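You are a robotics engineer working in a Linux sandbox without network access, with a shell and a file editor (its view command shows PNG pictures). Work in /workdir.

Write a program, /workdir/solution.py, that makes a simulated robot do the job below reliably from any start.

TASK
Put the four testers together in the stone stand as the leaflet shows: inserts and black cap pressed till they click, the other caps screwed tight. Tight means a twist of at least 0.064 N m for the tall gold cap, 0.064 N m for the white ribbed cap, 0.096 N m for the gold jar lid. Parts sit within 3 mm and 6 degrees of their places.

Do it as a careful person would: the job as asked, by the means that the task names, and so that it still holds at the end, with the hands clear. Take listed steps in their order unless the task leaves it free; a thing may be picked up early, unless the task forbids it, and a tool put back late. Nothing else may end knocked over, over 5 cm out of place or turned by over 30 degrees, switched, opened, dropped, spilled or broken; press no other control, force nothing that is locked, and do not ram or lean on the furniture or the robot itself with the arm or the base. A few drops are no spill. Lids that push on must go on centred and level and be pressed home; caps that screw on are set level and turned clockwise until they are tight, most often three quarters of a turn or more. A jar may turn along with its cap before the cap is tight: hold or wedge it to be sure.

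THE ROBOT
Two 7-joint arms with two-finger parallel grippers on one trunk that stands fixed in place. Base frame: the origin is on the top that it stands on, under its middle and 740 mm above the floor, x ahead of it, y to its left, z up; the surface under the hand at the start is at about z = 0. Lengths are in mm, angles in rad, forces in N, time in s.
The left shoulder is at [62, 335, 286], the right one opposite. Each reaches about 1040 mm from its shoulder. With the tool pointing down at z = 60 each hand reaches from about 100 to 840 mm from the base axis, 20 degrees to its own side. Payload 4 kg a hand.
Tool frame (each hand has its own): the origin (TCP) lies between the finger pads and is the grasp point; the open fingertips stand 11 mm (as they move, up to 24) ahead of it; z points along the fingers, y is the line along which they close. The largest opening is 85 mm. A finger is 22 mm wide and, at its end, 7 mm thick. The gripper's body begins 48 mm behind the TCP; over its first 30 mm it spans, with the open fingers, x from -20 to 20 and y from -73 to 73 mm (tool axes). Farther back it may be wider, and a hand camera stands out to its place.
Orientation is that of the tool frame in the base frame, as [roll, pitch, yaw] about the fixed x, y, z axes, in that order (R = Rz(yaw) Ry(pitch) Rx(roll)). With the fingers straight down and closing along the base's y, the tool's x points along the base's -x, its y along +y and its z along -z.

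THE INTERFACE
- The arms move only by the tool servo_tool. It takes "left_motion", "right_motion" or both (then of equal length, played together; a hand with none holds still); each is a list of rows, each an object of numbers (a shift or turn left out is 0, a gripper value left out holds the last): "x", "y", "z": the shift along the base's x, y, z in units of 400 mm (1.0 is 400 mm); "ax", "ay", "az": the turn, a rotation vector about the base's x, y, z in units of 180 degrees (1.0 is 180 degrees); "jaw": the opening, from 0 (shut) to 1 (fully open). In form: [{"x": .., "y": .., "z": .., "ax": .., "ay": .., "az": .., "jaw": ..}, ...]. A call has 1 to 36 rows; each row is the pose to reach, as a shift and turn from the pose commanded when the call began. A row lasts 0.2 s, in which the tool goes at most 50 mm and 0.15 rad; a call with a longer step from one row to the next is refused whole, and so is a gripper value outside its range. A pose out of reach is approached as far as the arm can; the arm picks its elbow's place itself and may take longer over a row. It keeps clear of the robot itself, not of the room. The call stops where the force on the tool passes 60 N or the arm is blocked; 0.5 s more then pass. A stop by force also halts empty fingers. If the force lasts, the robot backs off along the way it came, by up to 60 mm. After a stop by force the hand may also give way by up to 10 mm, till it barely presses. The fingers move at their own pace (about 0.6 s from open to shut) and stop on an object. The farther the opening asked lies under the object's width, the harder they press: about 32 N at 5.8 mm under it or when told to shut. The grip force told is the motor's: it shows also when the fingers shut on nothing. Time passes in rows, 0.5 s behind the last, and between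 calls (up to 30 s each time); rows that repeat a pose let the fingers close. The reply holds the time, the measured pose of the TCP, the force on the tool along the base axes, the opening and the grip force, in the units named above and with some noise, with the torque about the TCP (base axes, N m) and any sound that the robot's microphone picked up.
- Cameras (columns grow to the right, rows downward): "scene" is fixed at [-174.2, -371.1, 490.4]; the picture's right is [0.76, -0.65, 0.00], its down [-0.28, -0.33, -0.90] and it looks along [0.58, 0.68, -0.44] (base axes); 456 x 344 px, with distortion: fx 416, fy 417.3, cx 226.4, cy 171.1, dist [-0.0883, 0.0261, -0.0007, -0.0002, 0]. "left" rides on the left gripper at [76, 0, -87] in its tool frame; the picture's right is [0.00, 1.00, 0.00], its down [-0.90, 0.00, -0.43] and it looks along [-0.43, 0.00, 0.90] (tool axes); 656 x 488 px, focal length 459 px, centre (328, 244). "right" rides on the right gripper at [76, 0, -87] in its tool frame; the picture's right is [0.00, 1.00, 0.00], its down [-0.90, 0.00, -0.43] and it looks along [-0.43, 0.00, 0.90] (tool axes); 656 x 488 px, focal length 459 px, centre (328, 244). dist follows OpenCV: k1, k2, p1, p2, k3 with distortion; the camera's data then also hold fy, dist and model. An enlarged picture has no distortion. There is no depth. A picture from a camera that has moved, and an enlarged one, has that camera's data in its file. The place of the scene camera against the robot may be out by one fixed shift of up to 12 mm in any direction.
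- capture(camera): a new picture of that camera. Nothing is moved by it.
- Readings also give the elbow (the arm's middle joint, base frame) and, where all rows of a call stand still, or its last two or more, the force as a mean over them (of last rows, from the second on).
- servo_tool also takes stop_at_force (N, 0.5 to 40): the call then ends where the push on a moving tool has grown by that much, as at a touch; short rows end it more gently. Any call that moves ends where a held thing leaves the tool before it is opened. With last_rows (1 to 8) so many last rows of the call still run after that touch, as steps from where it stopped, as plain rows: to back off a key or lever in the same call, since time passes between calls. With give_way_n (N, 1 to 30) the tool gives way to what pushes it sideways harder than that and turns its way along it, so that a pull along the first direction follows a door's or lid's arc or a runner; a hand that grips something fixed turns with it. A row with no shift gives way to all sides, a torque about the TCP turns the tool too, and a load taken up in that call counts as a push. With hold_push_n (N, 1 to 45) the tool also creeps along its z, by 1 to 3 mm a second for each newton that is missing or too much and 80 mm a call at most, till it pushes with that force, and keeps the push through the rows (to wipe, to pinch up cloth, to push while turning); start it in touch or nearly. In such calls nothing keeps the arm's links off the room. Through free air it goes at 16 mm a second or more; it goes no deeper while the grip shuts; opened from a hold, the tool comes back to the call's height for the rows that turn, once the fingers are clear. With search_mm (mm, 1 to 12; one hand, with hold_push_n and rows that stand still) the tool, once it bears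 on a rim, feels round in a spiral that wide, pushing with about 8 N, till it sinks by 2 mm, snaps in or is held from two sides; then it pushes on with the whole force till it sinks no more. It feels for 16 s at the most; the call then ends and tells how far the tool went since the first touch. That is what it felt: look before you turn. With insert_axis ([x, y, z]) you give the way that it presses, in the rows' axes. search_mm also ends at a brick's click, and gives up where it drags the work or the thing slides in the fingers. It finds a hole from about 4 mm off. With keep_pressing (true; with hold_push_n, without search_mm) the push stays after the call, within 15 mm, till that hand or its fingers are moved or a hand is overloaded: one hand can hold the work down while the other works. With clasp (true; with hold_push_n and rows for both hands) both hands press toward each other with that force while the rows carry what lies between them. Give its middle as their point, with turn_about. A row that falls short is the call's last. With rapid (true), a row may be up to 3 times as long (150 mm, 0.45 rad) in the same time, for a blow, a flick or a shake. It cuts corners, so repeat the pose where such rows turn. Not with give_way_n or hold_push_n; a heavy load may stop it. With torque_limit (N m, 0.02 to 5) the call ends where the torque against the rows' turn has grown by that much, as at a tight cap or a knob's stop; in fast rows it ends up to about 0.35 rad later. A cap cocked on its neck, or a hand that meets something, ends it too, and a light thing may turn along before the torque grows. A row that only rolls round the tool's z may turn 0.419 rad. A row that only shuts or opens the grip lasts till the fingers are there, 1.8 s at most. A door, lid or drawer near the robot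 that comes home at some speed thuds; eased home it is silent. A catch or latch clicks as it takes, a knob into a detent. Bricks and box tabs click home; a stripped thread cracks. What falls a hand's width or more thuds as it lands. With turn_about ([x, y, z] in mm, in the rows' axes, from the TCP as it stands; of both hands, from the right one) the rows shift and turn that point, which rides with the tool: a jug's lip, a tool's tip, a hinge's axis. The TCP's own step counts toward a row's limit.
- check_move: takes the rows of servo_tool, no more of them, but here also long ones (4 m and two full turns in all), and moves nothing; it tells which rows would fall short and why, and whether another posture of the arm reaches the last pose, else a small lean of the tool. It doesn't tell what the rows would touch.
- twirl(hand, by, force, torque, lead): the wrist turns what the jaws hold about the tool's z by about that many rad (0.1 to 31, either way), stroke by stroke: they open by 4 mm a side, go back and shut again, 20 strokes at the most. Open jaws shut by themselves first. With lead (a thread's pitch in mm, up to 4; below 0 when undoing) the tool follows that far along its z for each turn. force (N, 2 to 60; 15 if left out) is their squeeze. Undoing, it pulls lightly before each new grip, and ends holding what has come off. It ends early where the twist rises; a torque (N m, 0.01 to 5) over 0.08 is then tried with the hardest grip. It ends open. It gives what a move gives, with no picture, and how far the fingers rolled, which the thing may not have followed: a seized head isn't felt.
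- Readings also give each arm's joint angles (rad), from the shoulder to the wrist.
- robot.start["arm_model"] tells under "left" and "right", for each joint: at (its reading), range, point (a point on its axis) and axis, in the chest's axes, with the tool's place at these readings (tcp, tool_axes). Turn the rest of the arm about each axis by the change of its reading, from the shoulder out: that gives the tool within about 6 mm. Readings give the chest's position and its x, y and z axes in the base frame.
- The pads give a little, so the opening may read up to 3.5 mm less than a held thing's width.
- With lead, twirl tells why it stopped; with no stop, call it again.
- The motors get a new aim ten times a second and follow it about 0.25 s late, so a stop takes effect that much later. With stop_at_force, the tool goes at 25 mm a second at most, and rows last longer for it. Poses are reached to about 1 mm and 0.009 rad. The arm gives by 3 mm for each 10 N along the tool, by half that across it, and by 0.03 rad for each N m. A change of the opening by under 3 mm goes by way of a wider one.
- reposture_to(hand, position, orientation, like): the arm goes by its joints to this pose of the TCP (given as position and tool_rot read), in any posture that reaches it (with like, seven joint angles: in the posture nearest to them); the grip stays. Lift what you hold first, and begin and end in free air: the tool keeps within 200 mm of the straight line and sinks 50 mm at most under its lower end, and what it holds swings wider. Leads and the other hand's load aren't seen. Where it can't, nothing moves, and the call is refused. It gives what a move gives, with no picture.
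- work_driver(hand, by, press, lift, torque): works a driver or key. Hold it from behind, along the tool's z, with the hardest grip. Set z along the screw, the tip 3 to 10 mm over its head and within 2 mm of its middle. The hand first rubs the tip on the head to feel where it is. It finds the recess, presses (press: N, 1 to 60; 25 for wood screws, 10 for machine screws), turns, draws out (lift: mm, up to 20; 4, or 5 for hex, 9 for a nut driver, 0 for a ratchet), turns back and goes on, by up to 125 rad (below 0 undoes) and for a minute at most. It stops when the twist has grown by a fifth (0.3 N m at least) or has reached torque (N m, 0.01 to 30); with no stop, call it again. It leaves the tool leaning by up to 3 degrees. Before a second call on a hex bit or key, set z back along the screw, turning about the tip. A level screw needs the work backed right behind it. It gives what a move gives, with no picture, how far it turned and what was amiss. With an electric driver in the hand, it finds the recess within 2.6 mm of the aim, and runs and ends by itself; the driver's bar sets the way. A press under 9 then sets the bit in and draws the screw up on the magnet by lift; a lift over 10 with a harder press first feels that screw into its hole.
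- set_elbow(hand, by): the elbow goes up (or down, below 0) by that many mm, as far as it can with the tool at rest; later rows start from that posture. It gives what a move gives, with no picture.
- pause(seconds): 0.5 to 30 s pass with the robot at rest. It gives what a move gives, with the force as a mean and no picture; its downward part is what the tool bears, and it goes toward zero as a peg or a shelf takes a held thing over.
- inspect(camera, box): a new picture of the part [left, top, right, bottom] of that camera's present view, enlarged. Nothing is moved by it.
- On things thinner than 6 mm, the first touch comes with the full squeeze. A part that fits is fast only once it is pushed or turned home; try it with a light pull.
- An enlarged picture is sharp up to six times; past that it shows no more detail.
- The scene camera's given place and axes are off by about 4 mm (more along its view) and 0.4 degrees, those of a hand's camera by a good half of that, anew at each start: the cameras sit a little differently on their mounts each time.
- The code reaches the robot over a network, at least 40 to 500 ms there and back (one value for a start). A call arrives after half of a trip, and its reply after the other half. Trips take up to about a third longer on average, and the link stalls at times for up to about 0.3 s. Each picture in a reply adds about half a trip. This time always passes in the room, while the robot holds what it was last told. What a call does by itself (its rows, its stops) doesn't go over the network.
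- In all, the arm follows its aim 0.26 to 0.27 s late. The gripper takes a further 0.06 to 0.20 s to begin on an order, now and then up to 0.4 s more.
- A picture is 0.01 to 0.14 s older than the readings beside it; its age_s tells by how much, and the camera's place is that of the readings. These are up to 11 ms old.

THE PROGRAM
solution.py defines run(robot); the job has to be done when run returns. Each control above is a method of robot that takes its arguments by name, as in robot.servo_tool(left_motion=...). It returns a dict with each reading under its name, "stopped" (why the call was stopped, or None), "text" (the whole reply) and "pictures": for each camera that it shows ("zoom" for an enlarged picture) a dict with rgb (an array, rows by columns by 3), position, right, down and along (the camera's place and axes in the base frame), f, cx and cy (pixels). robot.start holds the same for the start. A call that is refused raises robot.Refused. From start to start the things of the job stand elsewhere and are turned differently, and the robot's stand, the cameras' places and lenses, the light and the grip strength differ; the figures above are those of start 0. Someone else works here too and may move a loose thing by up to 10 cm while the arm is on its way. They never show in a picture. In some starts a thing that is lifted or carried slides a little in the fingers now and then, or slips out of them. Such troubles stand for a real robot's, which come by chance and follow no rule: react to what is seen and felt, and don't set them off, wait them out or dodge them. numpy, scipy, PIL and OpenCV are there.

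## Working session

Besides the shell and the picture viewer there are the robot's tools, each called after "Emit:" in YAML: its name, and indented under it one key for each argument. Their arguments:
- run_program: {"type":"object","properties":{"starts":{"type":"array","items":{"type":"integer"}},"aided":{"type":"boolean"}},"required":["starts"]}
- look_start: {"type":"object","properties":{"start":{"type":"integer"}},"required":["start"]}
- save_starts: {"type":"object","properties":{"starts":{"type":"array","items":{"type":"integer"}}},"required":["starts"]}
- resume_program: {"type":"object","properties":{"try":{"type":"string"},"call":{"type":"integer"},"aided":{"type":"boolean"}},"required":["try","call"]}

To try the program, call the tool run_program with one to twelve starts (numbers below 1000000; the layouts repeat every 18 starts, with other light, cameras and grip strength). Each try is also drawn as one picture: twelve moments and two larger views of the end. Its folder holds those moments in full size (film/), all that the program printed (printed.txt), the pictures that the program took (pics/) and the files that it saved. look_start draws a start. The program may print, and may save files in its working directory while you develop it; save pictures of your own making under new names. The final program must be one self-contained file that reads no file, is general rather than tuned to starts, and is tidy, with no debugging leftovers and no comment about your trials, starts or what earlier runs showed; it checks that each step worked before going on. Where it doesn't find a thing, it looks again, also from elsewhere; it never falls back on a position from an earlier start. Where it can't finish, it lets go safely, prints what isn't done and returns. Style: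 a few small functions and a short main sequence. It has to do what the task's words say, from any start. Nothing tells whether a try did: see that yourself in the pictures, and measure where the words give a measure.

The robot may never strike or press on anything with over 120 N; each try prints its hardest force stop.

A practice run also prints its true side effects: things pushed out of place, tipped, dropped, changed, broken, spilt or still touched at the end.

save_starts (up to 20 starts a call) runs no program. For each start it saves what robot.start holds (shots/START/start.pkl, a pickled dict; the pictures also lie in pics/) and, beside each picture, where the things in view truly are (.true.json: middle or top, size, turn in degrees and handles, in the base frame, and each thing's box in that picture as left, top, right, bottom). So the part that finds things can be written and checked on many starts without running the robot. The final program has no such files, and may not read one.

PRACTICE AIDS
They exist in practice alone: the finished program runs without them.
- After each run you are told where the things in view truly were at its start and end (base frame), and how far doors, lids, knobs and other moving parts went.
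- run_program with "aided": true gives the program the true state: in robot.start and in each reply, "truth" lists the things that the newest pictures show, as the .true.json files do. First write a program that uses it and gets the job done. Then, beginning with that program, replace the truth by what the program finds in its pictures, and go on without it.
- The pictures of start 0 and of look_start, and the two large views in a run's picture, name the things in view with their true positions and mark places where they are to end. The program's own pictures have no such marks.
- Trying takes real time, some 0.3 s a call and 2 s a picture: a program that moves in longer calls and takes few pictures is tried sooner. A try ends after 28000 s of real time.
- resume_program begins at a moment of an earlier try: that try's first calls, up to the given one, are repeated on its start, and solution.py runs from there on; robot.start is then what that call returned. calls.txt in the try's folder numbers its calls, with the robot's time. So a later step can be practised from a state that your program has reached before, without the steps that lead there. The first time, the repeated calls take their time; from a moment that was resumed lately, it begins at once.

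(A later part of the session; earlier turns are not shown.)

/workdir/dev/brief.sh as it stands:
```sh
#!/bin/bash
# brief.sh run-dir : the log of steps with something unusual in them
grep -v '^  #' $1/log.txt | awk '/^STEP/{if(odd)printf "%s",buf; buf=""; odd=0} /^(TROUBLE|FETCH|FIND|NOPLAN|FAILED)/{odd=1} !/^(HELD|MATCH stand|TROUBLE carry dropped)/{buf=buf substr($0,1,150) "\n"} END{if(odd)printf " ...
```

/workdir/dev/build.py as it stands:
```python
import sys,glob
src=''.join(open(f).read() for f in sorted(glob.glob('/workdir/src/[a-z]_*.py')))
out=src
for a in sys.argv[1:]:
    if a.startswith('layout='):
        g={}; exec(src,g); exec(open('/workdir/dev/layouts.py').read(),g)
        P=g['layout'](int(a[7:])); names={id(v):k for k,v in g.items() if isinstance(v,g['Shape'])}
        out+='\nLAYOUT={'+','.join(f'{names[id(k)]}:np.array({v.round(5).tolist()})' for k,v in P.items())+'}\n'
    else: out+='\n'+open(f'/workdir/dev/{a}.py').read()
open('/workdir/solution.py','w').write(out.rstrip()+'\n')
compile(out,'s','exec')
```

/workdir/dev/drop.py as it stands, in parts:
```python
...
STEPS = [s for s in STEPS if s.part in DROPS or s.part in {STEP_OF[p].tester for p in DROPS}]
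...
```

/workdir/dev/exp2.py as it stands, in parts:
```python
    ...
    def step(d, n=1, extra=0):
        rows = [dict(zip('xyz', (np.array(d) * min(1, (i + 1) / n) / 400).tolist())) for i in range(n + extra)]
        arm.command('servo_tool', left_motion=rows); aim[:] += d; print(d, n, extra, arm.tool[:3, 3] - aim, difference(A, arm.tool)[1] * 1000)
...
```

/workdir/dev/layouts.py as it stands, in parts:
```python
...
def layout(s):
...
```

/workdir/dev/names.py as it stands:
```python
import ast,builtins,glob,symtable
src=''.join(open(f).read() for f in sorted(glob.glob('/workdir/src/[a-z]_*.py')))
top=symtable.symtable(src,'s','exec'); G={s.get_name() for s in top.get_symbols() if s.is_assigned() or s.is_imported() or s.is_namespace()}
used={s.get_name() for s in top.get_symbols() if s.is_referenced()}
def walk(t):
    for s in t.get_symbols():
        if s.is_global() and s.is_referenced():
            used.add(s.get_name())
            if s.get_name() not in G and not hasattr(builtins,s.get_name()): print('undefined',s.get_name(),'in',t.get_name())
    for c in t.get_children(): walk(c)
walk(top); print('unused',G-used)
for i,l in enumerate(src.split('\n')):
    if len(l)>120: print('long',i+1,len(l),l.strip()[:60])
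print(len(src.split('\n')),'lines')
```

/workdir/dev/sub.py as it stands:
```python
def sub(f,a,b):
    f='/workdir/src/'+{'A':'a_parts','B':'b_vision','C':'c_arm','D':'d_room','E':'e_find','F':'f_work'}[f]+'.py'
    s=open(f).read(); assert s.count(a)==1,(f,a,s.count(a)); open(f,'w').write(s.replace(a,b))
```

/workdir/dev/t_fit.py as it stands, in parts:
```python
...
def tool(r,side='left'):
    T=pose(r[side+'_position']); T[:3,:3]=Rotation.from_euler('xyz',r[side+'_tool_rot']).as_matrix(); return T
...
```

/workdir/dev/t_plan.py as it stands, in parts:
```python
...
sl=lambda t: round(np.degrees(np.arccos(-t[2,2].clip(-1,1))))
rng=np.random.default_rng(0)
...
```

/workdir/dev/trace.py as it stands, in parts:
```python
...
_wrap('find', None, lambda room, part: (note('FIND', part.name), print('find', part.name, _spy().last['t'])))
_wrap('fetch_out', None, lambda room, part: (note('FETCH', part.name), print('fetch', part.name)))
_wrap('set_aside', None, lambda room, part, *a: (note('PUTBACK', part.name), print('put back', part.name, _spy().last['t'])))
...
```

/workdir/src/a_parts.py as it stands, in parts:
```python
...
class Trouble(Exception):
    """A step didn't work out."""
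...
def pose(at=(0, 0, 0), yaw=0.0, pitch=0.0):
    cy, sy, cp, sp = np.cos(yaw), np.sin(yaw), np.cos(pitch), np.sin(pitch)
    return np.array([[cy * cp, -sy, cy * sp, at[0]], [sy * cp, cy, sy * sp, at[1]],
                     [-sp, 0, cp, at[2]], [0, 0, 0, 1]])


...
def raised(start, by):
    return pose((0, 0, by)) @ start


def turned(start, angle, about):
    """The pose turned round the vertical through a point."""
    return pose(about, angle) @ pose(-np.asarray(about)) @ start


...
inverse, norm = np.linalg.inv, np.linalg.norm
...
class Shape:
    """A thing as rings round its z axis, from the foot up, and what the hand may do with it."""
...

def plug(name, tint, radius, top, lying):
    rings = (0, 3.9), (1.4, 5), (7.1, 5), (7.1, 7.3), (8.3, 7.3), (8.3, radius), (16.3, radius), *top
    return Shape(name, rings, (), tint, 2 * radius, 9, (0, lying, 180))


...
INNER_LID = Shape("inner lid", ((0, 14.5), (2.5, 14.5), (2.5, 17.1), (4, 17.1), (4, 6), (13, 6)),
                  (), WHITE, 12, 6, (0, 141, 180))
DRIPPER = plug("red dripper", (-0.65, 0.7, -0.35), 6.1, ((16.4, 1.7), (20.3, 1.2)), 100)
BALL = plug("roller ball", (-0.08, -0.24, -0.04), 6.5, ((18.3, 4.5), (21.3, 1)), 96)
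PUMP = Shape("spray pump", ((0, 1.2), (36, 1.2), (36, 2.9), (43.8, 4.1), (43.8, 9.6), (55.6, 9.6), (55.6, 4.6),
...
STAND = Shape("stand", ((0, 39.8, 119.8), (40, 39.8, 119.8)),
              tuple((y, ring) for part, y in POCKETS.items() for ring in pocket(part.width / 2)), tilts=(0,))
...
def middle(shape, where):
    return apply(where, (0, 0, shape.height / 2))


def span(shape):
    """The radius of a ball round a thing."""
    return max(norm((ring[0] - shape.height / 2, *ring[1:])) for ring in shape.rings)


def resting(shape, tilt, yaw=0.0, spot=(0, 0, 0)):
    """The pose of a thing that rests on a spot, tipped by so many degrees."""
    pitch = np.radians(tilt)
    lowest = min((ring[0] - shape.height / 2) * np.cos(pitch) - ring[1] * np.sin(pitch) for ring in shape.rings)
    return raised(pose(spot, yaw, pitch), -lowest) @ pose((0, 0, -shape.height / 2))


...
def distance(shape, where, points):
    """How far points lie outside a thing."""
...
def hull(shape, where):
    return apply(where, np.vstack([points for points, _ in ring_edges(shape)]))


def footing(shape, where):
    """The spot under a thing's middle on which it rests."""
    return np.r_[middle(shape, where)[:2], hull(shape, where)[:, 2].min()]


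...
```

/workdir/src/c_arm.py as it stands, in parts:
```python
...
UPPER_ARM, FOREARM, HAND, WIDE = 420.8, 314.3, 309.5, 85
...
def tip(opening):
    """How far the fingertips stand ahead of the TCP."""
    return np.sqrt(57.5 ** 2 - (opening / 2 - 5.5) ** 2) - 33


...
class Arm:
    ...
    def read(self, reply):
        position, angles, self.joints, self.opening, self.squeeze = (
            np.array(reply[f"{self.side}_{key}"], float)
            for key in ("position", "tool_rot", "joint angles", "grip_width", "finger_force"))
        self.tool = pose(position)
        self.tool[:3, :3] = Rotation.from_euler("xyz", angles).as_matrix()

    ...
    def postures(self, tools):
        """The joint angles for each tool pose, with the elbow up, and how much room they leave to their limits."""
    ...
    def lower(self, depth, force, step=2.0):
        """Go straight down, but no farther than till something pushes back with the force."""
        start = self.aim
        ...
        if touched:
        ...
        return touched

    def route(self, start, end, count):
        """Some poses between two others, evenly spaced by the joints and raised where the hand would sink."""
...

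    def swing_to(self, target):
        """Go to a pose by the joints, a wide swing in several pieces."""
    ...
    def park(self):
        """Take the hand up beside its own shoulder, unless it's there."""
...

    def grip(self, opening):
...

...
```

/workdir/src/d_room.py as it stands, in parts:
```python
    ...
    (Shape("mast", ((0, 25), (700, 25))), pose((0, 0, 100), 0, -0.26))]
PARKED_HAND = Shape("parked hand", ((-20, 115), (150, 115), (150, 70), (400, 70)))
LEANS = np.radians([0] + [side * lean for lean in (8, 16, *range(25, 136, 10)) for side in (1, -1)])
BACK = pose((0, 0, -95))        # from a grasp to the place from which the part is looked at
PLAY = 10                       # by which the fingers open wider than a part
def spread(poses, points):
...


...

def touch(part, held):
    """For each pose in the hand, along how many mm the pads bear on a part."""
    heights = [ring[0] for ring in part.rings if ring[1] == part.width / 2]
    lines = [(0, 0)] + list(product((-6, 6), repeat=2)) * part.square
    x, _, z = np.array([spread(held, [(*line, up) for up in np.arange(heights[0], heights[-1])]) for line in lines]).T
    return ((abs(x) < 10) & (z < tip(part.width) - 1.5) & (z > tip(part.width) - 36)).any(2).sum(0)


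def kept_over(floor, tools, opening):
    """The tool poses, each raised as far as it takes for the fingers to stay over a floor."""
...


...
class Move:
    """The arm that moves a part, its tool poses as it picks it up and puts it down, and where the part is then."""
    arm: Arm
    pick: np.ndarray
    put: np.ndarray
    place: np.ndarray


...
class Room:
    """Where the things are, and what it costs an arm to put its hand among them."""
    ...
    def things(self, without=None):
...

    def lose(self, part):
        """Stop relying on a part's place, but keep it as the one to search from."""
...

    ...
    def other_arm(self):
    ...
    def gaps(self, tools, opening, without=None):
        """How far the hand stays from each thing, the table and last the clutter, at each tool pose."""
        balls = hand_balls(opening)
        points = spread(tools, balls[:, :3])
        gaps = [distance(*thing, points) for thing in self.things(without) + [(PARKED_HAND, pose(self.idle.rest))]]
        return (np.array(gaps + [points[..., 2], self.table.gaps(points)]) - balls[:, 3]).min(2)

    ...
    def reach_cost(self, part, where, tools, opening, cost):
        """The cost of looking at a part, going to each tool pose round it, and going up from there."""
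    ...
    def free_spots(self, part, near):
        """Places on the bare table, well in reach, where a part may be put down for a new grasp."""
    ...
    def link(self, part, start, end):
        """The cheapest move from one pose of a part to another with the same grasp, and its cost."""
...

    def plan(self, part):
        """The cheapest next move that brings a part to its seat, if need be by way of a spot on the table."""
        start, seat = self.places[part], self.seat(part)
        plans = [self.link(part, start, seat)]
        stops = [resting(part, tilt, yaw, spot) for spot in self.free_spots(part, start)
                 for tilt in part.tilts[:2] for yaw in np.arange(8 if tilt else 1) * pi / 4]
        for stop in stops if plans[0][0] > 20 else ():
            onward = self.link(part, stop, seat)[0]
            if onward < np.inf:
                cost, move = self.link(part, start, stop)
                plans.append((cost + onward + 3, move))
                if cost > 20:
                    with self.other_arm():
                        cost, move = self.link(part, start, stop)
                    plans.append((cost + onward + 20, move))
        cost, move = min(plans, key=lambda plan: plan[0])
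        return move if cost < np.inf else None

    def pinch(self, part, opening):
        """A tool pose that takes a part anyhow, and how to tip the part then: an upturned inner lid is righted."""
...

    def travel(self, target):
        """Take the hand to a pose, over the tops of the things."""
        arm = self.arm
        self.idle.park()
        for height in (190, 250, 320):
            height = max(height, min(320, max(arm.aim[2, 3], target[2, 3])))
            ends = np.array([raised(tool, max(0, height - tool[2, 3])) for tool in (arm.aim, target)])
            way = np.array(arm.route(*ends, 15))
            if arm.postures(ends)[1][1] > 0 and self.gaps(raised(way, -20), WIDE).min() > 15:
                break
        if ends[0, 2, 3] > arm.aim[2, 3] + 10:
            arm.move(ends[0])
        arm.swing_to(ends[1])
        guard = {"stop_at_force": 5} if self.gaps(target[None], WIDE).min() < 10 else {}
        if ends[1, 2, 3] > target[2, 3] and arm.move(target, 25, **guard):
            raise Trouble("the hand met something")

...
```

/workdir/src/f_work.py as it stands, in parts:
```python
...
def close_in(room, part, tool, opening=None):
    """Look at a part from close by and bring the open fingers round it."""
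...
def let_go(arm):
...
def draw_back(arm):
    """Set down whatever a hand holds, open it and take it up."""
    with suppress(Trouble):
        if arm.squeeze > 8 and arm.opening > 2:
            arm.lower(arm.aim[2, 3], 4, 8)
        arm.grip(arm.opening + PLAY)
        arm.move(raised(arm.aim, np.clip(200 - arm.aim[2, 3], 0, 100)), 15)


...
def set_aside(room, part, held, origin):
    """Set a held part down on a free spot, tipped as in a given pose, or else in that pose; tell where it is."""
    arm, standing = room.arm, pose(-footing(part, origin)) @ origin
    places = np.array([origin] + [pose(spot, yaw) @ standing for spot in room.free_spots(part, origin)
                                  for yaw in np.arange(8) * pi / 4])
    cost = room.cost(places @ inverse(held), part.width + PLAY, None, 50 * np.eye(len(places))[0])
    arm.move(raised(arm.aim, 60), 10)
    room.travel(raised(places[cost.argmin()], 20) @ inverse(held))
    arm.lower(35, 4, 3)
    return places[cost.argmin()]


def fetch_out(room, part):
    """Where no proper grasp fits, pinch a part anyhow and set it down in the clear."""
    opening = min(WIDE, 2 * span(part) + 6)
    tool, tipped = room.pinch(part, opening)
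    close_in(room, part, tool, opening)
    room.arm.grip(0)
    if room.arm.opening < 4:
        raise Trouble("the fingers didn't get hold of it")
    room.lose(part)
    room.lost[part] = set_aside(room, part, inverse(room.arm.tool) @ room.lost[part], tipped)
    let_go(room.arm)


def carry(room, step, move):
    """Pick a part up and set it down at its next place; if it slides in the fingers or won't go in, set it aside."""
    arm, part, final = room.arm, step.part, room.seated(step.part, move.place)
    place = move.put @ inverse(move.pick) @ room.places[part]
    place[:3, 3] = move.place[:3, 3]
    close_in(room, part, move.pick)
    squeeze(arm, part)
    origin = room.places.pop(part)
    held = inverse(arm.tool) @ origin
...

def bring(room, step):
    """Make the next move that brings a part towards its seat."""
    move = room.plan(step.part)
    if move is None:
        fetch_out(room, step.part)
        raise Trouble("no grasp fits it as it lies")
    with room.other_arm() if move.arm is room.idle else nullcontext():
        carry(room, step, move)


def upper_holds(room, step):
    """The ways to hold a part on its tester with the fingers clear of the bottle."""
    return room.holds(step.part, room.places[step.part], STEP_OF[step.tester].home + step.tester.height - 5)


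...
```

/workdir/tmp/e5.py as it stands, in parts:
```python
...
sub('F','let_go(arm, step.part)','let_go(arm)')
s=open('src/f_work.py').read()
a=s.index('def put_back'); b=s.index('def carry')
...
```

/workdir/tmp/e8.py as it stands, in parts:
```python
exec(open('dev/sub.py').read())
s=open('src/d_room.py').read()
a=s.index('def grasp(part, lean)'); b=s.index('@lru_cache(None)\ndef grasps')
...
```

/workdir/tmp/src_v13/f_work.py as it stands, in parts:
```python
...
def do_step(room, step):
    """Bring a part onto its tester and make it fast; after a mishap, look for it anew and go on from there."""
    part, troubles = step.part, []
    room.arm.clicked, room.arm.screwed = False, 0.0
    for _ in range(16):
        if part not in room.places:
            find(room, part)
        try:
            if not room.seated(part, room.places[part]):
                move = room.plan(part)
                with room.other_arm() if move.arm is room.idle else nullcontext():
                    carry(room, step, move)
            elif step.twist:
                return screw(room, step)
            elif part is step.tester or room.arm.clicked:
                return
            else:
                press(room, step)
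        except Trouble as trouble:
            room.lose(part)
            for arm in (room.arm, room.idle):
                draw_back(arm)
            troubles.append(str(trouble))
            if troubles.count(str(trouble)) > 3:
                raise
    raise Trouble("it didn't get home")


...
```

```bash
cd /workdir; for s in 49 35; do echo "=== $s"; dev/brief.sh runs/018_start$s | cut -c1-130 | grep -v "^SIGHT\|^MATCH.*None" | awk '/^MATCH/{m=$0;next} /^EXAM/{sub(/EXAMINE [a-z]+ [a-z]+/,"  ex");print $0 " || " substr(m,7);next}{print}' | head -52; done; grep -B2 REFUSED runs/018_start{49,35}/log.txt | cut -c14-150
```

```text
=== 49
STEP inner lid 233.7
CARRY inner lid left [276.  150.2  64.8] tilt=0 slopes 16 16
DROP inner lid [133.93 -80.74  68.4 ]
FIND inner lid
  ex [ 119.5 -104.6    6.5] tilt=0 True || inner lid 0.75 [ 118.9 -105.1    6.5] tilt=0 ([119.0, -105.0, 7.0], -40.0, 0, [0.0, 14.0])
CARRY inner lid left [276.  150.2  64.8] tilt=0 slopes 0 0
LIKE 0.57
DONE inner lid True 0.0
STEP red dripper 376.5
CARRY red dripper left [276.  206.2  79.1] tilt=0 slopes 0 0
DROP red dripper [419.16 258.15 160.19]
FIND red dripper
  ex [423.4 169.3  10.1] tilt=0 False || red dripper 0.24 [424.1 169.2   7.1] tilt=100 ([424.0, 169.0, 8.0], -56.0, 138, [-6.0, 22.0])
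  ex [421.  167.2  10.1] tilt=180 False || red dripper 0.29 [421.8 165.   10.1] tilt=180 ([424.0, 169.0, 8.0], -56.0, 138, [-6.0, 22.0])
  ex [422.7 168.9  10.2] tilt=0 False || red dripper 0.23 [423.2 170.    7.1] tilt=100 ([424.0, 169.0, 8.0], -56.0, 138, [-6.0, 22.0])
TROUBLE find it's nowhere to be seen
FAILED red dripper it's nowhere to be seen
STEP roller ball 601.7
CARRY roller ball left [276.  318.2  91.6] tilt=0 slopes 8 8
DROP roller ball [385.62 331.39 162.85]
FIND roller ball
  ex [660.9  21.4  10.7] tilt=180 False || roller ball 0.82 [401.2 313.3  53.7] tilt=0 ([401.0, 313.0, 54.0], -90.0, 0, [43.0, 64.0])
  ex [271.5 226.4  47.1] tilt=96 False || roller ball 0.20 [265.5 224.3  47.1] tilt=96 ([438.0, 329.0, 7.0], -110.0, 96, [-4.0, 18.0])
  ex [437.1 331.9   7.1] tilt=96 True || roller ball 0.40 [437.5 329.2   7.1] tilt=96 ([438.0, 329.0, 7.0], -110.0, 96, [-4.0, 18.0])
CARRY roller ball left [430.  440.    7.1] tilt=96 slopes 39 39
TROUBLE close_in reposture_to was refused: it found no way there; nothing moved
FIND roller ball
  ex [438.3 331.6   7.1] tilt=96 True || roller ball 0.54 [437.6 329.2   7.1] tilt=96 ([438.0, 329.0, 7.0], -110.0, 96, [-4.0, 18.0])
CARRY roller ball left [430.  440.    7.1] tilt=96 slopes 39 39
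TROUBLE close_in reposture_to was refused: it found no way there; nothing moved
FIND roller ball
  ex [643.1  23.5  10.6] tilt=180 False || roller ball 0.09 [639.1  31.3   7.1] tilt=96 ([438.0, 329.0, 7.0], -110.0, 96, [-4.0, 18.0])
  ex [437.8 331.3   7.1] tilt=96 True || roller ball 0.59 [437.6 329.3   7.1] tilt=96 ([438.0, 329.0, 7.0], -110.0, 96, [-4.0, 18.0])
CARRY roller ball left [430.  440.    7.1] tilt=96 slopes 39 39
TROUBLE close_in reposture_to was refused: it found no way there; nothing moved
FIND roller ball
  ex [436.7 332.1   7.1] tilt=96 True || roller ball 0.47 [437.6 329.2   7.1] tilt=96 ([438.0, 329.0, 7.0], -110.0, 96, [-4.0, 18.0])
CARRY roller ball left [430.  440.    7.1] tilt=96 slopes 39 39
TROUBLE close_in reposture_to was refused: it found no way there; nothing moved
FAILED roller ball reposture_to was refused: it found no way there; nothing moved
=== 35
STEP inner lid 243.0
CARRY inner lid left [275.9 150.   64.8] tilt=0 slopes 35 35
DROP inner lid [135.65 -82.9   67.86]
FIND inner lid
  ex [  85.8 -217.9    8.8] tilt=141 True || inner lid 0.67 [  87.4 -215.9    8.8] tilt=141 ([87.0, -217.0, 9.0], 35.0, 145, [-7.0, 25.0])
FETCH inner lid
TROUBLE close_in reposture_to was refused: it found no way there; nothing moved
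FIND inner lid
TROUBLE overhead reposture_to was refused: it found no way there; nothing moved
  ex [  86.3 -217.9    8.8] tilt=141 True || inner lid 0.67 [  87.3 -216.4    8.8] tilt=141 ([87.0, -217.0, 9.0], 35.0, 145, [-7.0, 25.0])
FETCH inner lid
TROUBLE close_in reposture_to was refused: it found no way there; nothing moved
FIND inner lid
TROUBLE overhead reposture_to was refused: it found no way there; nothing moved
  ex [  86.5 -218.     8.8] tilt=141 True || inner lid 0.72 [  87.1 -216.5    8.8] tilt=141 ([87.0, -217.0, 9.0], 35.0, 145, [-7.0, 25.0])
FETCH inner lid
TROUBLE close_in reposture_to was refused: it found no way there; nothing moved
FIND inner lid
TROUBLE overhead reposture_to was refused: it found no way there; nothing moved
  ex [  86.8 -218.4    8.8] tilt=141 True || inner lid 0.68 [  87.3 -215.8    8.8] tilt=141 ([87.0, -217.0, 9.0], 35.0, 145, [-7.0, 25.0])
FETCH inner lid
TROUBLE close_in reposture_to was refused: it found no way there; nothing moved
FAILED inner lid reposture_to was refused: it found no way there; nothing moved
STEP red dripper 625.0
CARRY red dripper left [275.9 206.   79.1] tilt=0 slopes 0 0
DROP red dripper [383.86 245.32 171.37]
FIND red dripper
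  ex [427.1 198.2  10.1] tilt=0 True || red dripper 0.54 [426.3 198.1  10.1] tilt=0 ([427.0, 198.0, 10.0], 13.0, 0, [0.0, 20.0])
CARRY red dripper right [470.  120.   10.2] tilt=0 slopes 35 35
CARRY red dripper left [275.9 206.   79.1] tilt=0 slopes 0 0
LIKE 0.44
DONE red dripper True 0.0
STEP roller ball 825.1
CARRY roller ball left [275.8 318.   91.7] tilt=0 slopes 8 8
DROP roller ball [409.81 368.86 176.38]
FIND roller ball
  ex [401.2 478.1  10.6] tilt=180 True || roller ball 0.62 [399.5 481.1   7.1] tilt=96 ([399.0, 481.0, 7.0], 107.0, 95, [-3.0, 17.0])
CARRY roller ball left [470.  120.    7.1] tilt=96 slopes 1 1
CARRY roller ball left [275.8 318.   91.7] tilt=0 slopes 41 55
LIKE -0.00
PUTBACK roller ball
TROUBLE look_at it isn't where it should be
FIND roller ball
  ex [471.3 117.8  10.7] tilt=180 True || roller ball 0.52 [471.3 119.5   7.1] tilt=96 ([472.0, 119.0, 7.0], -10.0, 96, [-4.0, 17.0])
CARRY roller ball left [275.8 318.   91.7] tilt=0 slopes 41 55
LIKE 0.45
DONE roller ball True 0.0
t49/log.txt-  #318 l repost 0 t=653.6 p=[560.4, 179.3, 365.0] F=[0.5, -0.6, 0.4] Tz=0.0 yaw=0.555 w=48.4 g=0.1   
t49/log.txt-  #319 l repost 0 t=656.4 p=[628.8, 95.4, 355.9] F=[0.1, -0.2, -0.9] Tz=-0.01 yaw=1.077 w=48.4 g=0.0   
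t49/log.txt:  #320 reposture_to REFUSED it found no way there; nothing moved
t49/log.txt:  #321 reposture_to REFUSED it found no way there; nothing moved

t49/log.txt-CARRY roller ball left [430.  440.    7.1] tilt=96 slopes 39 39
t49/log.txt-  #338 l servo_ 6 t=717.1 p=[451.7, 301.7, 321.7] F=[0.2, -0.4, 0.7] Tz=-0.04 yaw=-1.056 w=48.4 g=0.1   
t49/log.txt:  #339 reposture_to REFUSED it found no way there; nothing moved

t49/log.txt-CARRY roller ball left [430.  440.    7.1] tilt=96 slopes 39 39
t49/log.txt-  #362 l servo_ 6 t=778.0 p=[462.1, 307.5, 321.1] F=[0.4, 0.7, 0.6] Tz=0.01 yaw=-0.845 w=58.4 g=0.0   
t49/log.txt:  #363 reposture_to REFUSED it found no way there; nothing moved

t49/log.txt-CARRY roller ball left [430.  440.    7.1] tilt=96 slopes 39 39
t49/log.txt-  #399 l servo_ 6 t=874.1 p=[457.2, 305.8, 320.0] F=[0.4, 0.2, 0.4] Tz=-0.01 yaw=-0.967 w=68.3 g=0.0   
t49/log.txt:  #400 reposture_to REFUSED it found no way there; nothing moved

t49/log.txt-CARRY roller ball left [430.  440.    7.1] tilt=96 slopes 39 39
t49/log.txt-  #423 l servo_ 6 t=936.8 p=[455.3, 307.0, 321.3] F=[0.4, 0.8, 0.0] Tz=0.0 yaw=-0.984 w=78.4 g=0.0   
t49/log.txt:  #424 reposture_to REFUSED it found no way there; nothing moved

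t35/log.txt-  #149 l servo_ 7 t=366.4 p=[118.1, -177.9, 321.3] F=[-0.1, -0.2, 0.6] Tz=0.0 yaw=-2.256 w=50.4 g=0.0   
t35/log.txt-  #150 l repost 0 t=371.9 p=[72.0, -160.8, 319.9] F=[-0.1, -0.8, -1.2] Tz=0.0 yaw=-1.323 w=50.4 g=0.0   
t35/log.txt:  #151 reposture_to REFUSED it found no way there; nothing moved

t35/log.txt-MATCH stand 0.82 [275.8 230.   20. ] tilt=0 None
t35/log.txt-  #159 l repost 0 t=384.8 p=[201.3, -36.1, 369.3] F=[0.1, 0.0, 0.3] Tz=0.02 yaw=-0.393 w=60.4 g=0.1   
t35/log.txt:  #160 reposture_to REFUSED it found no way there; nothing moved

t35/log.txt-  #175 l servo_ 7 t=445.7 p=[121.3, -178.9, 319.4] F=[0.8, -0.7, -0.6] Tz=-0.01 yaw=-2.304 w=60.4 g=0.1   
t35/log.txt-  #176 l repost 0 t=451.3 p=[74.2, -161.2, 319.6] F=[-0.8, -0.2, 1.1] Tz=0.01 yaw=-1.342 w=60.4 g=0.0   
t35/log.txt:  #177 reposture_to REFUSED it found no way there; nothing moved

t35/log.txt-MATCH stand 0.78 [275.8 230.   20. ] tilt=0 None
t35/log.txt-  #185 l repost 0 t=464.4 p=[201.0, -36.8, 369.3] F=[-0.1, -0.2, -0.9] Tz=-0.01 yaw=-0.395 w=70.4 g=0.0   
t35/log.txt:  #186 reposture_to REFUSED it found no way there; nothing moved

t35/log.txt-  #201 l servo_ 7 t=529.2 p=[119.0, -177.9, 320.4] F=[0.0, -0.6, -0.4] Tz=0.0 yaw=-2.255 w=70.4 g=0.1   
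t35/log.txt-  #202 l repost 0 t=534.7 p=[72.2, -161.8, 319.9] F=[-0.2, 0.8, 0.8] Tz=0.02 yaw=-1.323 w=70.4 g=0.0   
t35/log.txt:  #203 reposture_to REFUSED it found no way there; nothing moved

t35/log.txt-MATCH stand 0.81 [275.8 230.   20. ] tilt=0 None
t35/log.txt-  #211 l repost 0 t=547.7 p=[201.0, -36.9, 369.1] F=[-0.6, 1.2, -0.7] Tz=-0.02 yaw=-0.393 w=80.3 g=0.1   
t35/log.txt:  #212 reposture_to REFUSED it found no way there; nothing moved

t35/log.txt-  #227 l servo_ 7 t=614.8 p=[115.8, -176.8, 321.0] F=[-0.1, -0.2, -0.9] Tz=0.05 yaw=-2.178 w=80.3 g=0.1   
t35/log.txt-  #228 l repost 0 t=620.1 p=[70.1, -162.0, 320.6] F=[0.2, 0.9, 0.8] Tz=0.01 yaw=-1.288 w=80.3 g=0.0   
t35/log.txt:  #229 reposture_to REFUSED it found no way there; nothing moved
```

```bash
cd /workdir; cat > tmp/e9.py <<'E'
exec(open('dev/sub.py').read())
sub('A','def plug(name, tint, radius, top, lying):','def plug(name, tint, radius, top, tilts):')
sub('A','2 * radius, 9, (0, lying, 180))','2 * radius, 9, tilts)')
sub('A','(20.3, 1.2)), 100)','(20.3, 1.2)), (0, 100, 139, 180))')
sub('A','(21.3, 1)), 96)','(21.3, 1)), (0, 96, 180))')
sub('A','(0, 141, 180))','(0, 143, 180))')
sub('D','''PARKED_HAND = Shape("parked hand", ((-20, 115), (150, 115), (150, 70), (400, 70)))
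''','''PARKED_HAND = Shape("parked hand", ((-20, 115), (150, 115), (150, 70), (400, 70)))
PARKED_ARM = Shape("parked arm", ((80, 120), (550, 120)))
''')
sub('D','''        gaps = [distance(*thing, points) for thing in self.things(without) + [(PARKED_HAND, pose(self.idle.rest))]]
''','''        parked = [(PARKED_HAND, pose(self.idle.rest)), (PARKED_ARM, pose(self.idle.shoulder))]
        gaps = [distance(*thing, points) for thing in self.things(without) + parked]
''')
s=open('src/d_room.py').read()
a=s.index('    def travel(self'); b=s.index('        guard = {')
s=s[:a]+'''    def clearance(self, ends):
        """How far the hand stays from everything on a swing between two poses, counted up to 15 mm."""
        way = np.array(self.arm.route(*ends, 15))
        in_reach = self.arm.postures(np.vstack([way[4:], ends[1:]]))[1].min() > 0
        return min(15, self.gaps(raised(way, -20), WIDE).min()) - 1000 * (not in_reach)

    def travel(self, target):
        """Take the hand to a pose, over the tops of the things."""
        arm = self.arm
        self.idle.park()
        heights = np.clip(max(arm.aim[2, 3], target[2, 3]), 190, 320), 250, 320, 190, 150
        ends = max((np.array([raised(tool, max(0, height - tool[2, 3])) for tool in (arm.aim, target)])
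                    for height in heights), key=self.clearance)
        if ends[0, 2, 3] > arm.aim[2, 3] + 10:
            arm.move(ends[0])
        arm.swing_to(ends[1])
'''+s[b:]
a=s.index('    def plan(self'); b=s.index('    def clearance')
s=s[:a]+'''    def pinch(self, part):
        """The cheapest move that takes a part anyhow, and its cost; it tips an upturned inner lid the right way."""
        where = self.places[part]
        upturned = part is INNER_LID and where[2, 2] < 0
        ways = product(np.arange(0, 2 * pi, pi / 12), [-0.55, -0.75] if upturned else LEANS[:9], (-7, 0, 7))
        tools = [pose(middle(part, where), yaw, pi - lean) @ pose((shift, 0, -15)) for yaw, lean, shift in ways]
        tools = kept_over(footing(part, where)[2] + 2, np.array(tools), part.width)
        tipped = tools @ pose(pitch=-1.25 * upturned) @ inverse(tools) @ where
        x, _, z = spread(inverse(tools), [middle(part, where)])[:, 0].T
        cost = np.where((abs(x) < 9) & (z < tip(part.width)), abs(x) / 3 + z - 30 * tipped[:, 2, 2], np.inf)
        cost = self.reach_cost(part, where, tools, gape(part), cost)
        return cost.min(), Move(self.arm, tools[cost.argmin()], None, tipped[cost.argmin()])

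    def either_arm(self, option, *arguments):
        """What an option comes to for the working arm, or for the other one where that's much cheaper."""
        cost, move = option(*arguments)
        if cost > 20:
            with self.other_arm():
                other_cost, other_move = option(*arguments)
            if other_cost + 17 < cost:
                return other_cost + 17, other_move
        return cost, move

    def plan(self, part):
        """The cheapest next move that brings a part to its seat, if need be by way of a spot on the table."""
        start, seat = self.places[part], self.seat(part)
        plans = [self.link(part, start, seat)]
        stops = [resting(part, tilt, yaw, spot) for spot in self.free_spots(part, start)
                 for tilt in part.tilts if tilt < 120 for yaw in np.arange(8 if tilt else 1) * pi / 4]
        for stop in stops if plans[0][0] > 20 else ():
            onward = self.link(part, stop, seat)[0]
            if onward < np.inf:
                cost, move = self.either_arm(self.link, part, start, stop)
                plans.append((cost + onward + 3, move))
        cost, move = min(plans, key=lambda plan: plan[0])
        if cost == np.inf:
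            cost, move = self.either_arm(self.pinch, part)
        if cost == np.inf:
            raise Trouble("there is no room for the hand")
        return move

'''+s[b:]
open('src/d_room.py','w').write(s)
sub('D','''def touch(part, held):''','''def gape(part):
    """An opening that takes a part whichever way it's turned."""
    return min(WIDE, 2 * span(part) + 6)


def touch(part, held):''')
sub('D','''    put: np.ndarray
''','''    put: np.ndarray         # None for a mere pinch
''')
s=open('src/f_work.py').read()
a=s.index('def fetch_out'); b=s.index('def carry')
s=s[:a]+'''def fetch_out(room, step, move):
    """Where no proper grasp fits, pinch a part anyhow and set it down in the clear."""
    arm, part = room.arm, step.part
    close_in(room, part, move.pick, gape(part))
    arm.grip(0)
    room.lose(part)
    if arm.opening > 4:
        room.lost[part] = set_aside(room, part, inverse(arm.tool) @ room.lost[part], move.place)
    let_go(arm)
    raise Trouble("no grasp fits it as it lies")


'''+s[b:]
a=s.index('def bring'); b=s.index('def upper_holds')
s=s[:a]+s[b:]
open('src/f_work.py','w').write(s)
sub('F','''                bring(room, step)
''','''                move = room.plan(part)
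                with room.other_arm() if move.arm is room.idle else nullcontext():
                    (fetch_out if move.put is None else carry)(room, step, move)
''')
sub('F','''        if arm.squeeze > 8 and arm.opening > 2:
            arm.lower(arm.aim[2, 3], 4, 8)
        arm.grip(arm.opening + PLAY)
''','''        if arm.squeeze > 8 and arm.opening > 2:
            arm.lower(arm.aim[2, 3], 4, 8)
            arm.grip(arm.opening + PLAY)
''')
E
python tmp/e9.py; sed -i "s/lambda room, part: (note('FETCH', part.name), print('fetch', part.name))/lambda room, step, move: (note('FETCH', step.part.name), print('fetch', step.part.name))/" dev/trace.py; python dev/names.py
cat > dev/t_plan2.py <<'E'
exec(open('/workdir/dev/t_plan.py').read().split('for s in range(18)')[0])
res=[]
for i in range(30):
    s=i%18; room=Room(R); room.places=layout(s); part=INNER_LID
    for st in STEPS[:4]: room.places[st.part]=room.seat(st.part)
    while True:
        w=resting(part,part.tilts[1+i%2],rng.uniform(0,7),room.places[STAND][:3,3]+rng.normal(0,1,3)*(100,140,0))
        if all(distance(*t,hull(part,w)).min()>.3 for t in room.things(part)) and w[0,3]<520: break
    room.places[part]=w; near=min(distance(*t,middle(part,w)[None])[0] for t in room.things(part))
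    c,m=room.either_arm(room.pinch,part); t,tp=m.pick,m.place
    if c<np.inf:
      with room.other_arm() if m.arm is room.idle else nullcontext():
        held=inverse(t)@w
        places=np.array([pose(spot,yaw)@pose(-footing(part,tp))@tp for spot in room.free_spots(part,w) for yaw in np.arange(8)*pi/4]); c=room.cost(places@inverse(held),22)
        r=f'{m.arm.side[0]}{sl(t)}:{np.degrees(np.arccos(tp[2,2])):.0f} put {c.min():.0f} {sl(places[0]@inverse(held))} floor {room.gaps(places[:1]@inverse(held),22)[-2,0]:.1f}'
    else: r=f'NONE {w[:2,3].round()}'
    res.append(f'{np.degrees(np.arccos(w[2,2])):.0f} d{near:.0f} {r}')
print(' | '.join(sorted(res)))
E
export OMP_NUM_THREADS=1; python dev/t_plan2.py
```

```text
unused {'run'}
1266 lines
143 d102 r43:123 put inf 29 floor -2.8 | 143 d109 r43:107 put inf 29 floor -0.2 | 143 d153 l43:73 put 2 29 floor 1.7 | 143 d18 NONE [338. 103.] | 143 d208 l32:87 put inf 40 floor -0.3 | 143 d22 l43:72 put 2 29 floor 1.6 | 143 d23 NONE [338. 265.] | 143 d23 l32:72 put inf 40 floor -0.1 | 143 d26 l32:74 put inf 40 floor -0.1 | 143 d26 r43:100 put inf 29 floor 0.5 | 143 d32 l43:72 put 2 29 floor 1.7 | 143 d32 r43:72 put 2 29 floor 1.7 | 143 d33 l32:74 put 1 40 floor 5.6 | 143 d44 l32:88 put inf 40 floor -0.4 | 143 d55 l32:72 put inf 40 floor -0.1 | 180 d106 r32:108 put 1 40 floor 4.2 | 180 d109 r32:108 put 1 40 floor 4.2 | 180 d119 r43:108 put 1 29 floor 5.2 | 180 d19 r43:108 put 1 29 floor 5.2 | 180 d23 NONE [360. 141.] | 180 d24 r43:108 put 1 29 floor 5.2 | 180 d27 l32:108 put 1 40 floor 4.2 | 180 d38 NONE [ 56. 237.] | 180 d40 l32:108 put 1 40 floor 4.2 | 180 d47 l32:108 put 1 40 floor 4.2 | 180 d53 l32:108 put 1 40 floor 4.2 | 180 d63 l32:108 put 1 40 floor 4.2 | 180 d64 r32:108 put 1 40 floor 4.2 | 180 d80 r32:108 put 1 40 floor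 4.2 | 180 d84 l32:108 put 1 40 floor 4.2
```

```bash
cd /workdir; python - <<'E'
exec(open('dev/sub.py').read())
sub('F','room.cost(places @ inverse(held), part.width + PLAY, None,','room.cost(raised(places, 3) @ inverse(held), part.width + PLAY, None,')
E
python dev/names.py; python dev/build.py hook trace
```

```text
unused {'run'}
1266 lines
```

Emit:
run_program:
  starts: [53,57,56,54,55,58]

```text
start 53: the program ran to its end; ended at 801 s after 395 calls; force stops 0; side effects: none; picture: runs/019_start53/film.png
truly, at the start (base frame, mm): square roll-on bottle middle [354.0, 132.0, 32.0], turned -133.0 degrees; square spray bottle middle [199.0, 459.0, 34.0], turned -165.0 degrees; square oil bottle middle [366.0, 395.0, 26.0], turned 167.0 degrees; square cream jar middle [490.0, 442.0, 19.0], turned 37.0 degrees; roller ball middle [401.0, 313.0, 54.0], turned -90.0 degrees; tall gold cap middle [430.0, -35.0, 15.0], turned -45.0 degrees; spray pump middle [390.0, 469.0, 10.0], turned -144.0 degrees; black spray cap middle [386.0, 45.0, 16.0], turned 130.0 degrees; red dripper middle [401.0, 217.0, 53.0], turned -90.0 degrees; white ribbed cap middle [492.0, 345.0, 14.0], turned 96.0 degrees; inner lid middle [124.0, 402.0, 7.0], turned -161.0 degrees; gold jar lid middle [126.0, 229.0, 11.0], turned 57.0 degrees; brush cup middle [266.0, -80.0, 50.0], turned -85.0 degrees; pocket divider middle [446.0, -160.0, 42.0], turned 90.0 degrees; pocket front middle [401.0, -160.0, 32.0], turned 90.0 degrees; sloping side wall middle [278.0, -162.0, 52.0], turned -90.0 degrees
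truly, at the end (base frame, mm): square roll-on bottle middle [276.0, 318.0, 56.0], turned -90.0 degrees; square spray bottle middle [276.0, 262.0, 58.0], turned 91.0 degrees; square oil bottle middle [276.0, 206.0, 50.0], turned 92.0 degrees; square cream jar middle [276.0, 150.0, 43.0], turned -178.0 degrees; roller ball middle [276.0, 318.0, 91.0], turned -60.0 degrees; tall gold cap middle [276.0, 318.0, 91.0], turned 135.0 degrees; spray pump middle [276.0, 262.0, 73.0], turned 150.0 degrees; black spray cap middle [276.0, 262.0, 96.0], turned -18.0 degrees; red dripper middle [276.0, 206.0, 78.0], turned 77.0 degrees; white ribbed cap middle [276.0, 206.0, 78.0], turned -35.0 degrees; gold jar lid middle [276.0, 150.0, 63.0], turned -30.0 degrees; right post wall middle [278.0, -285.0, 90.0], turned -90.0 degrees
put back inner lid 282.1
The four testers are together.

start 57: the program ran to its end; ended at 1193 s after 509 calls; force stops 0; side effects: none; picture: runs/019_start57/film.png
truly, at the start (base frame, mm): square roll-on bottle middle [467.0, 434.0, 32.0], turned -59.0 degrees; square spray bottle middle [391.0, 721.0, 34.0], turned 150.0 degrees; square oil bottle middle [301.0, 454.0, 26.0], turned -90.0 degrees; square cream jar middle [78.0, 656.0, 19.0], turned -49.0 degrees; roller ball middle [351.0, 563.0, 54.0], turned -90.0 degrees; tall gold cap middle [43.0, 432.0, 15.0], turned -58.0 degrees; spray pump middle [332.0, 242.0, 10.0], turned -78.0 degrees; black spray cap middle [428.0, 598.0, 16.0], turned -3.0 degrees; red dripper middle [351.0, 467.0, 53.0], turned -90.0 degrees; white ribbed cap middle [302.0, 577.0, 14.0], turned -36.0 degrees; inner lid middle [212.0, 288.0, 7.0], turned -91.0 degrees; gold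 jar lid middle [434.0, 367.0, 11.0], turned 55.0 degrees; pocket divider middle [396.0, -6.0, 42.0], turned -90.0 degrees; pocket divider middle [396.0, 90.0, 42.0], turned 90.0 degrees; arched mirror middle [440.0, 42.0, 43.0], turned -90.0 degrees; pocket front middle [351.0, -6.0, 32.0], turned -90.0 degrees
truly, at the end (base frame, mm): square roll-on bottle middle [226.0, 568.0, 56.0], turned -178.0 degrees; square spray bottle middle [226.0, 512.0, 58.0], turned -91.0 degrees; square oil bottle middle [226.0, 456.0, 50.0], turned 2.0 degrees; square cream jar middle [226.0, 400.0, 43.0], turned 1.0 degrees; roller ball middle [226.0, 568.0, 91.0], turned 173.0 degrees; tall gold cap middle [226.0, 568.0, 91.0], turned -179.0 degrees; black spray cap middle [226.0, 512.0, 96.0], turned -77.0 degrees; red dripper middle [226.0, 456.0, 78.0], turned -43.0 degrees; white ribbed cap middle [226.0, 456.0, 78.0], turned -3.0 degrees; inner lid middle [226.0, 400.0, 64.0], turned -30.0 degrees; gold jar lid middle [226.0, 400.0, 63.0], turned -77.0 degrees
find cream jar 162.9
put back roll-on bottle 365.3
put back roller ball 636.5
put back white ribbed cap 844.9
put back tall gold cap 1042.5
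The four testers are together.

start 56: the program ran to its end; ended at 803 s after 413 calls; force stops 0; side effects: none; picture: runs/019_start56/film.png
truly, at the start (base frame, mm): square roll-on bottle middle [145.0, 640.0, 32.0], turned -174.0 degrees; square spray bottle middle [332.0, 746.0, 34.0], turned -97.0 degrees; square oil bottle middle [430.0, 772.0, 26.0], turned -124.0 degrees; square cream jar middle [24.0, 654.0, 19.0], turned 82.0 degrees; roller ball middle [401.0, 613.0, 54.0], turned -90.0 degrees; tall gold cap middle [459.0, 575.0, 15.0], turned 41.0 degrees; spray pump middle [348.0, 438.0, 10.0], turned -175.0 degrees; black spray cap middle [500.0, 450.0, 16.0], turned 52.0 degrees; red dripper middle [401.0, 517.0, 53.0], turned -90.0 degrees; white ribbed cap middle [188.0, 537.0, 14.0], turned 27.0 degrees; inner lid middle [418.0, 702.0, 7.0], turned 159.0 degrees; gold jar lid middle [201.0, 359.0, 11.0], turned -180.0 degrees; left post wall middle [278.0, 51.0, 90.0], turned -90.0 degrees; right post wall middle [278.0, 15.0, 90.0], turned -90.0 degrees; pocket divider middle [446.0, 44.0, 42.0], turned -90.0 degrees; pocket front middle [401.0, 44.0, 32.0], turned -90.0 degrees
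truly, at the end (base frame, mm): square roll-on bottle middle [276.0, 618.0, 56.0], turned -180.0 degrees; square spray bottle middle [276.0, 562.0, 58.0], turned 1.0 degrees; square oil bottle middle [276.0, 506.0, 50.0], turned 2.0 degrees; square cream jar middle [276.0, 450.0, 43.0], turned 1.0 degrees; roller ball middle [276.0, 618.0, 91.0], turned -150.0 degrees; tall gold cap middle [276.0, 618.0, 91.0], turned 132.0 degrees; black spray cap middle [276.0, 562.0, 96.0], turned -82.0 degrees; red dripper middle [276.0, 506.0, 78.0], turned 122.0 degrees; white ribbed cap middle [276.0, 506.0, 78.0], turned 166.0 degrees; inner lid middle [276.0, 450.0, 64.0], turned 146.0 degrees; gold jar lid middle [276.0, 450.0, 63.0], turned 47.0 degrees
put back roll-on bottle 225.1
put back red dripper 320.6
The four testers are together.

start 54: the program ran to its end; ended at 756 s after 388 calls; force stops 0; side effects: none; picture: runs/019_start54/film.png
truly, at the start (base frame, mm): square roll-on bottle middle [350.0, 347.0, 32.0], turned 149.0 degrees; square spray bottle middle [472.0, 330.0, 34.0], turned -90.0 degrees; square oil bottle middle [150.0, 205.0, 26.0], turned 65.0 degrees; square cream jar middle [447.0, 434.0, 19.0], turned 72.0 degrees; roller ball middle [401.0, 313.0, 54.0], turned -90.0 degrees; tall gold cap middle [240.0, 68.0, 15.0], turned 91.0 degrees; red dripper middle [401.0, 217.0, 53.0], turned -90.0 degrees; white ribbed cap middle [280.0, 25.0, 14.0], turned 61.0 degrees; inner lid middle [442.0, -25.0, 7.0], turned 132.0 degrees; gold jar lid middle [396.0, 75.0, 11.0], turned 23.0 degrees; teal t-shirt middle [445.0, 704.0, 18.0]; yellow basket middle [436.0, 705.0, 23.0], turned 90.0 degrees; folded teal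 t-shirt middle [181.0, 690.0, 31.0], turned -89.0 degrees; brush cup middle [266.0, -80.0, 50.0], turned -85.0 degrees; folded teal t-shirt middle [186.0, 697.0, 10.0], turned -91.0 degrees; pocket divider middle [446.0, -160.0, 42.0], turned 90.0 degrees
truly, at the end (base frame, mm): square roll-on bottle middle [276.0, 318.0, 56.0], turned 178.0 degrees; square spray bottle middle [276.0, 262.0, 58.0], turned 89.0 degrees; square oil bottle middle [276.0, 206.0, 50.0], turned 2.0 degrees; square cream jar middle [276.0, 150.0, 43.0], turned 89.0 degrees; roller ball middle [276.0, 318.0, 91.0], turned -77.0 degrees; tall gold cap middle [276.0, 318.0, 91.0], turned 119.0 degrees; spray pump middle [276.0, 262.0, 73.0], turned 3.0 degrees; black spray cap middle [276.0, 262.0, 96.0], turned 86.0 degrees; red dripper middle [276.0, 206.0, 78.0], turned 77.0 degrees; white ribbed cap middle [276.0, 206.0, 78.0], turned -162.0 degrees; gold jar lid middle [276.0, 150.0, 63.0], turned -112.0 degrees
The four testers are together.

start 55: the program ran to its end; ended at 938 s after 485 calls; force stops 0; side effects: none; picture: runs/019_start55/film.png
truly, at the start (base frame, mm): square roll-on bottle middle [491.0, 353.0, 32.0], turned 58.0 degrees; square spray bottle middle [348.0, 296.0, 34.0], turned -121.0 degrees; square oil bottle middle [450.0, 245.0, 26.0], turned -17.0 degrees; square cream jar middle [208.0, 310.0, 19.0], turned -29.0 degrees; roller ball middle [401.0, 213.0, 54.0], turned -90.0 degrees; tall gold cap middle [399.0, 55.0, 15.0], turned -12.0 degrees; spray pump middle [79.0, 131.0, 10.0], turned 72.0 degrees; black spray cap middle [189.0, 151.0, 16.0], turned 80.0 degrees; red dripper middle [401.0, 117.0, 53.0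], turned -90.0 degrees; white ribbed cap middle [199.0, 57.0, 14.0], turned 167.0 degrees; inner lid middle [440.0, -66.0, 7.0], turned -64.0 degrees; gold jar lid middle [318.0, -75.0, 11.0], turned 25.0 degrees; stone tester stand middle [276.0, 130.0, 20.0], turned -90.0 degrees; teal t-shirt middle [445.0, 604.0, 18.0]; yellow basket middle [436.0, 605.0, 23.0], turned 90.0 degrees; brush cup middle [266.0, -180.0, 50.0], turned -85.0 degrees
truly, at the end (base frame, mm): square roll-on bottle middle [276.0, 218.0, 56.0], turned 93.0 degrees; square spray bottle middle [276.0, 162.0, 58.0], turned 180.0 degrees; square oil bottle middle [276.0, 106.0, 50.0], turned -178.0 degrees; square cream jar middle [276.0, 50.0, 43.0], turned 2.0 degrees; tall gold cap middle [276.0, 218.0, 91.0], turned -24.0 degrees; black spray cap middle [276.0, 162.0, 97.0], turned 110.0 degrees; white ribbed cap middle [276.0, 106.0, 78.0], turned -99.0 degrees; inner lid middle [276.0, 50.0, 64.0], turned -13.0 degrees; gold jar lid middle [276.0, 50.0, 63.0], turned 178.0 degrees; right post wall middle [278.0, -385.0, 90.0], turned -90.0 degrees; left post wall middle [278.0, -348.0, 90.0], turned -90.0 degrees; sloping side wall middle [278.0, -304.0, 52.0], turned -90.0 degrees
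find cream jar 134.7
put back oil bottle 230.0
put back roll-on bottle 321.9
find inner lid 377.0
The four testers are together.

start 58: the program ran to its end; ended at 531 s after 262 calls; force stops 0; side effects: none; picture: runs/019_start58/film.png
truly, at the start (base frame, mm): square roll-on bottle middle [317.0, 369.0, 32.0], turned 90.0 degrees; square spray bottle middle [155.0, 267.0, 34.0], turned 21.0 degrees; square oil bottle middle [228.0, 416.0, 26.0], turned -158.0 degrees; square cream jar middle [371.0, 335.0, 19.0], turned 70.0 degrees; roller ball middle [401.0, 263.0, 54.0], turned -90.0 degrees; tall gold cap middle [362.0, 43.0, 15.0], turned 174.0 degrees; spray pump middle [162.0, 166.0, 10.0], turned 89.0 degrees; black spray cap middle [433.0, 83.0, 16.0], turned -34.0 degrees; red dripper middle [401.0, 167.0, 53.0], turned -90.0 degrees; white ribbed cap middle [431.0, 32.0, 14.0], turned -150.0 degrees; inner lid middle [490.0, 68.0, 7.0], turned 78.0 degrees; gold jar lid middle [244.0, -28.0, 11.0], turned -60.0 degrees; teal t-shirt middle [445.0, 654.0, 18.0]; yellow basket middle [436.0, 655.0, 23.0], turned 90.0 degrees; brush cup middle [266.0, -130.0, 50.0], turned -85.0 degrees; stone tester stand middle [276.0, 180.0, 20.0], turned -90.0 degrees
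truly, at the end (base frame, mm): square roll-on bottle middle [276.0, 267.0, 56.0], turned 1.0 degrees; square spray bottle middle [276.0, 212.0, 58.0], turned 90.0 degrees; square oil bottle middle [276.0, 155.0, 50.0], turned 90.0 degrees; square cream jar middle [275.0, 100.0, 43.0], turned 0.0 degrees; roller ball middle [401.0, 263.0, 54.0], turned -90.0 degrees; tall gold cap middle [362.0, 43.0, 15.0], turned 174.0 degrees; spray pump middle [162.0, 166.0, 10.0], turned 89.0 degrees; black spray cap middle [433.0, 83.0, 16.0], turned -34.0 degrees; red dripper middle [251.0, 27.0, 8.0], turned -98.0 degrees; white ribbed cap middle [431.0, 32.0, 14.0], turned -150.0 degrees; inner lid middle [275.0, 100.0, 64.0], turned 137.0 degrees; gold jar lid middle [244.0, -28.0, 11.0], turned -60.0 degrees; right post wall middle [278.0, -335.0, 90.0], turned -90.0 degrees; left post wall middle [278.0, -299.0, 90.0], turned -90.0 degrees
put back red dripper 325.1
find red dripper 335.4
Stopped at the red dripper: it's nowhere to be seen. Not done: red dripper, spray pump, roller ball, gold jar lid, white ribbed cap, black cap, tall gold cap
```

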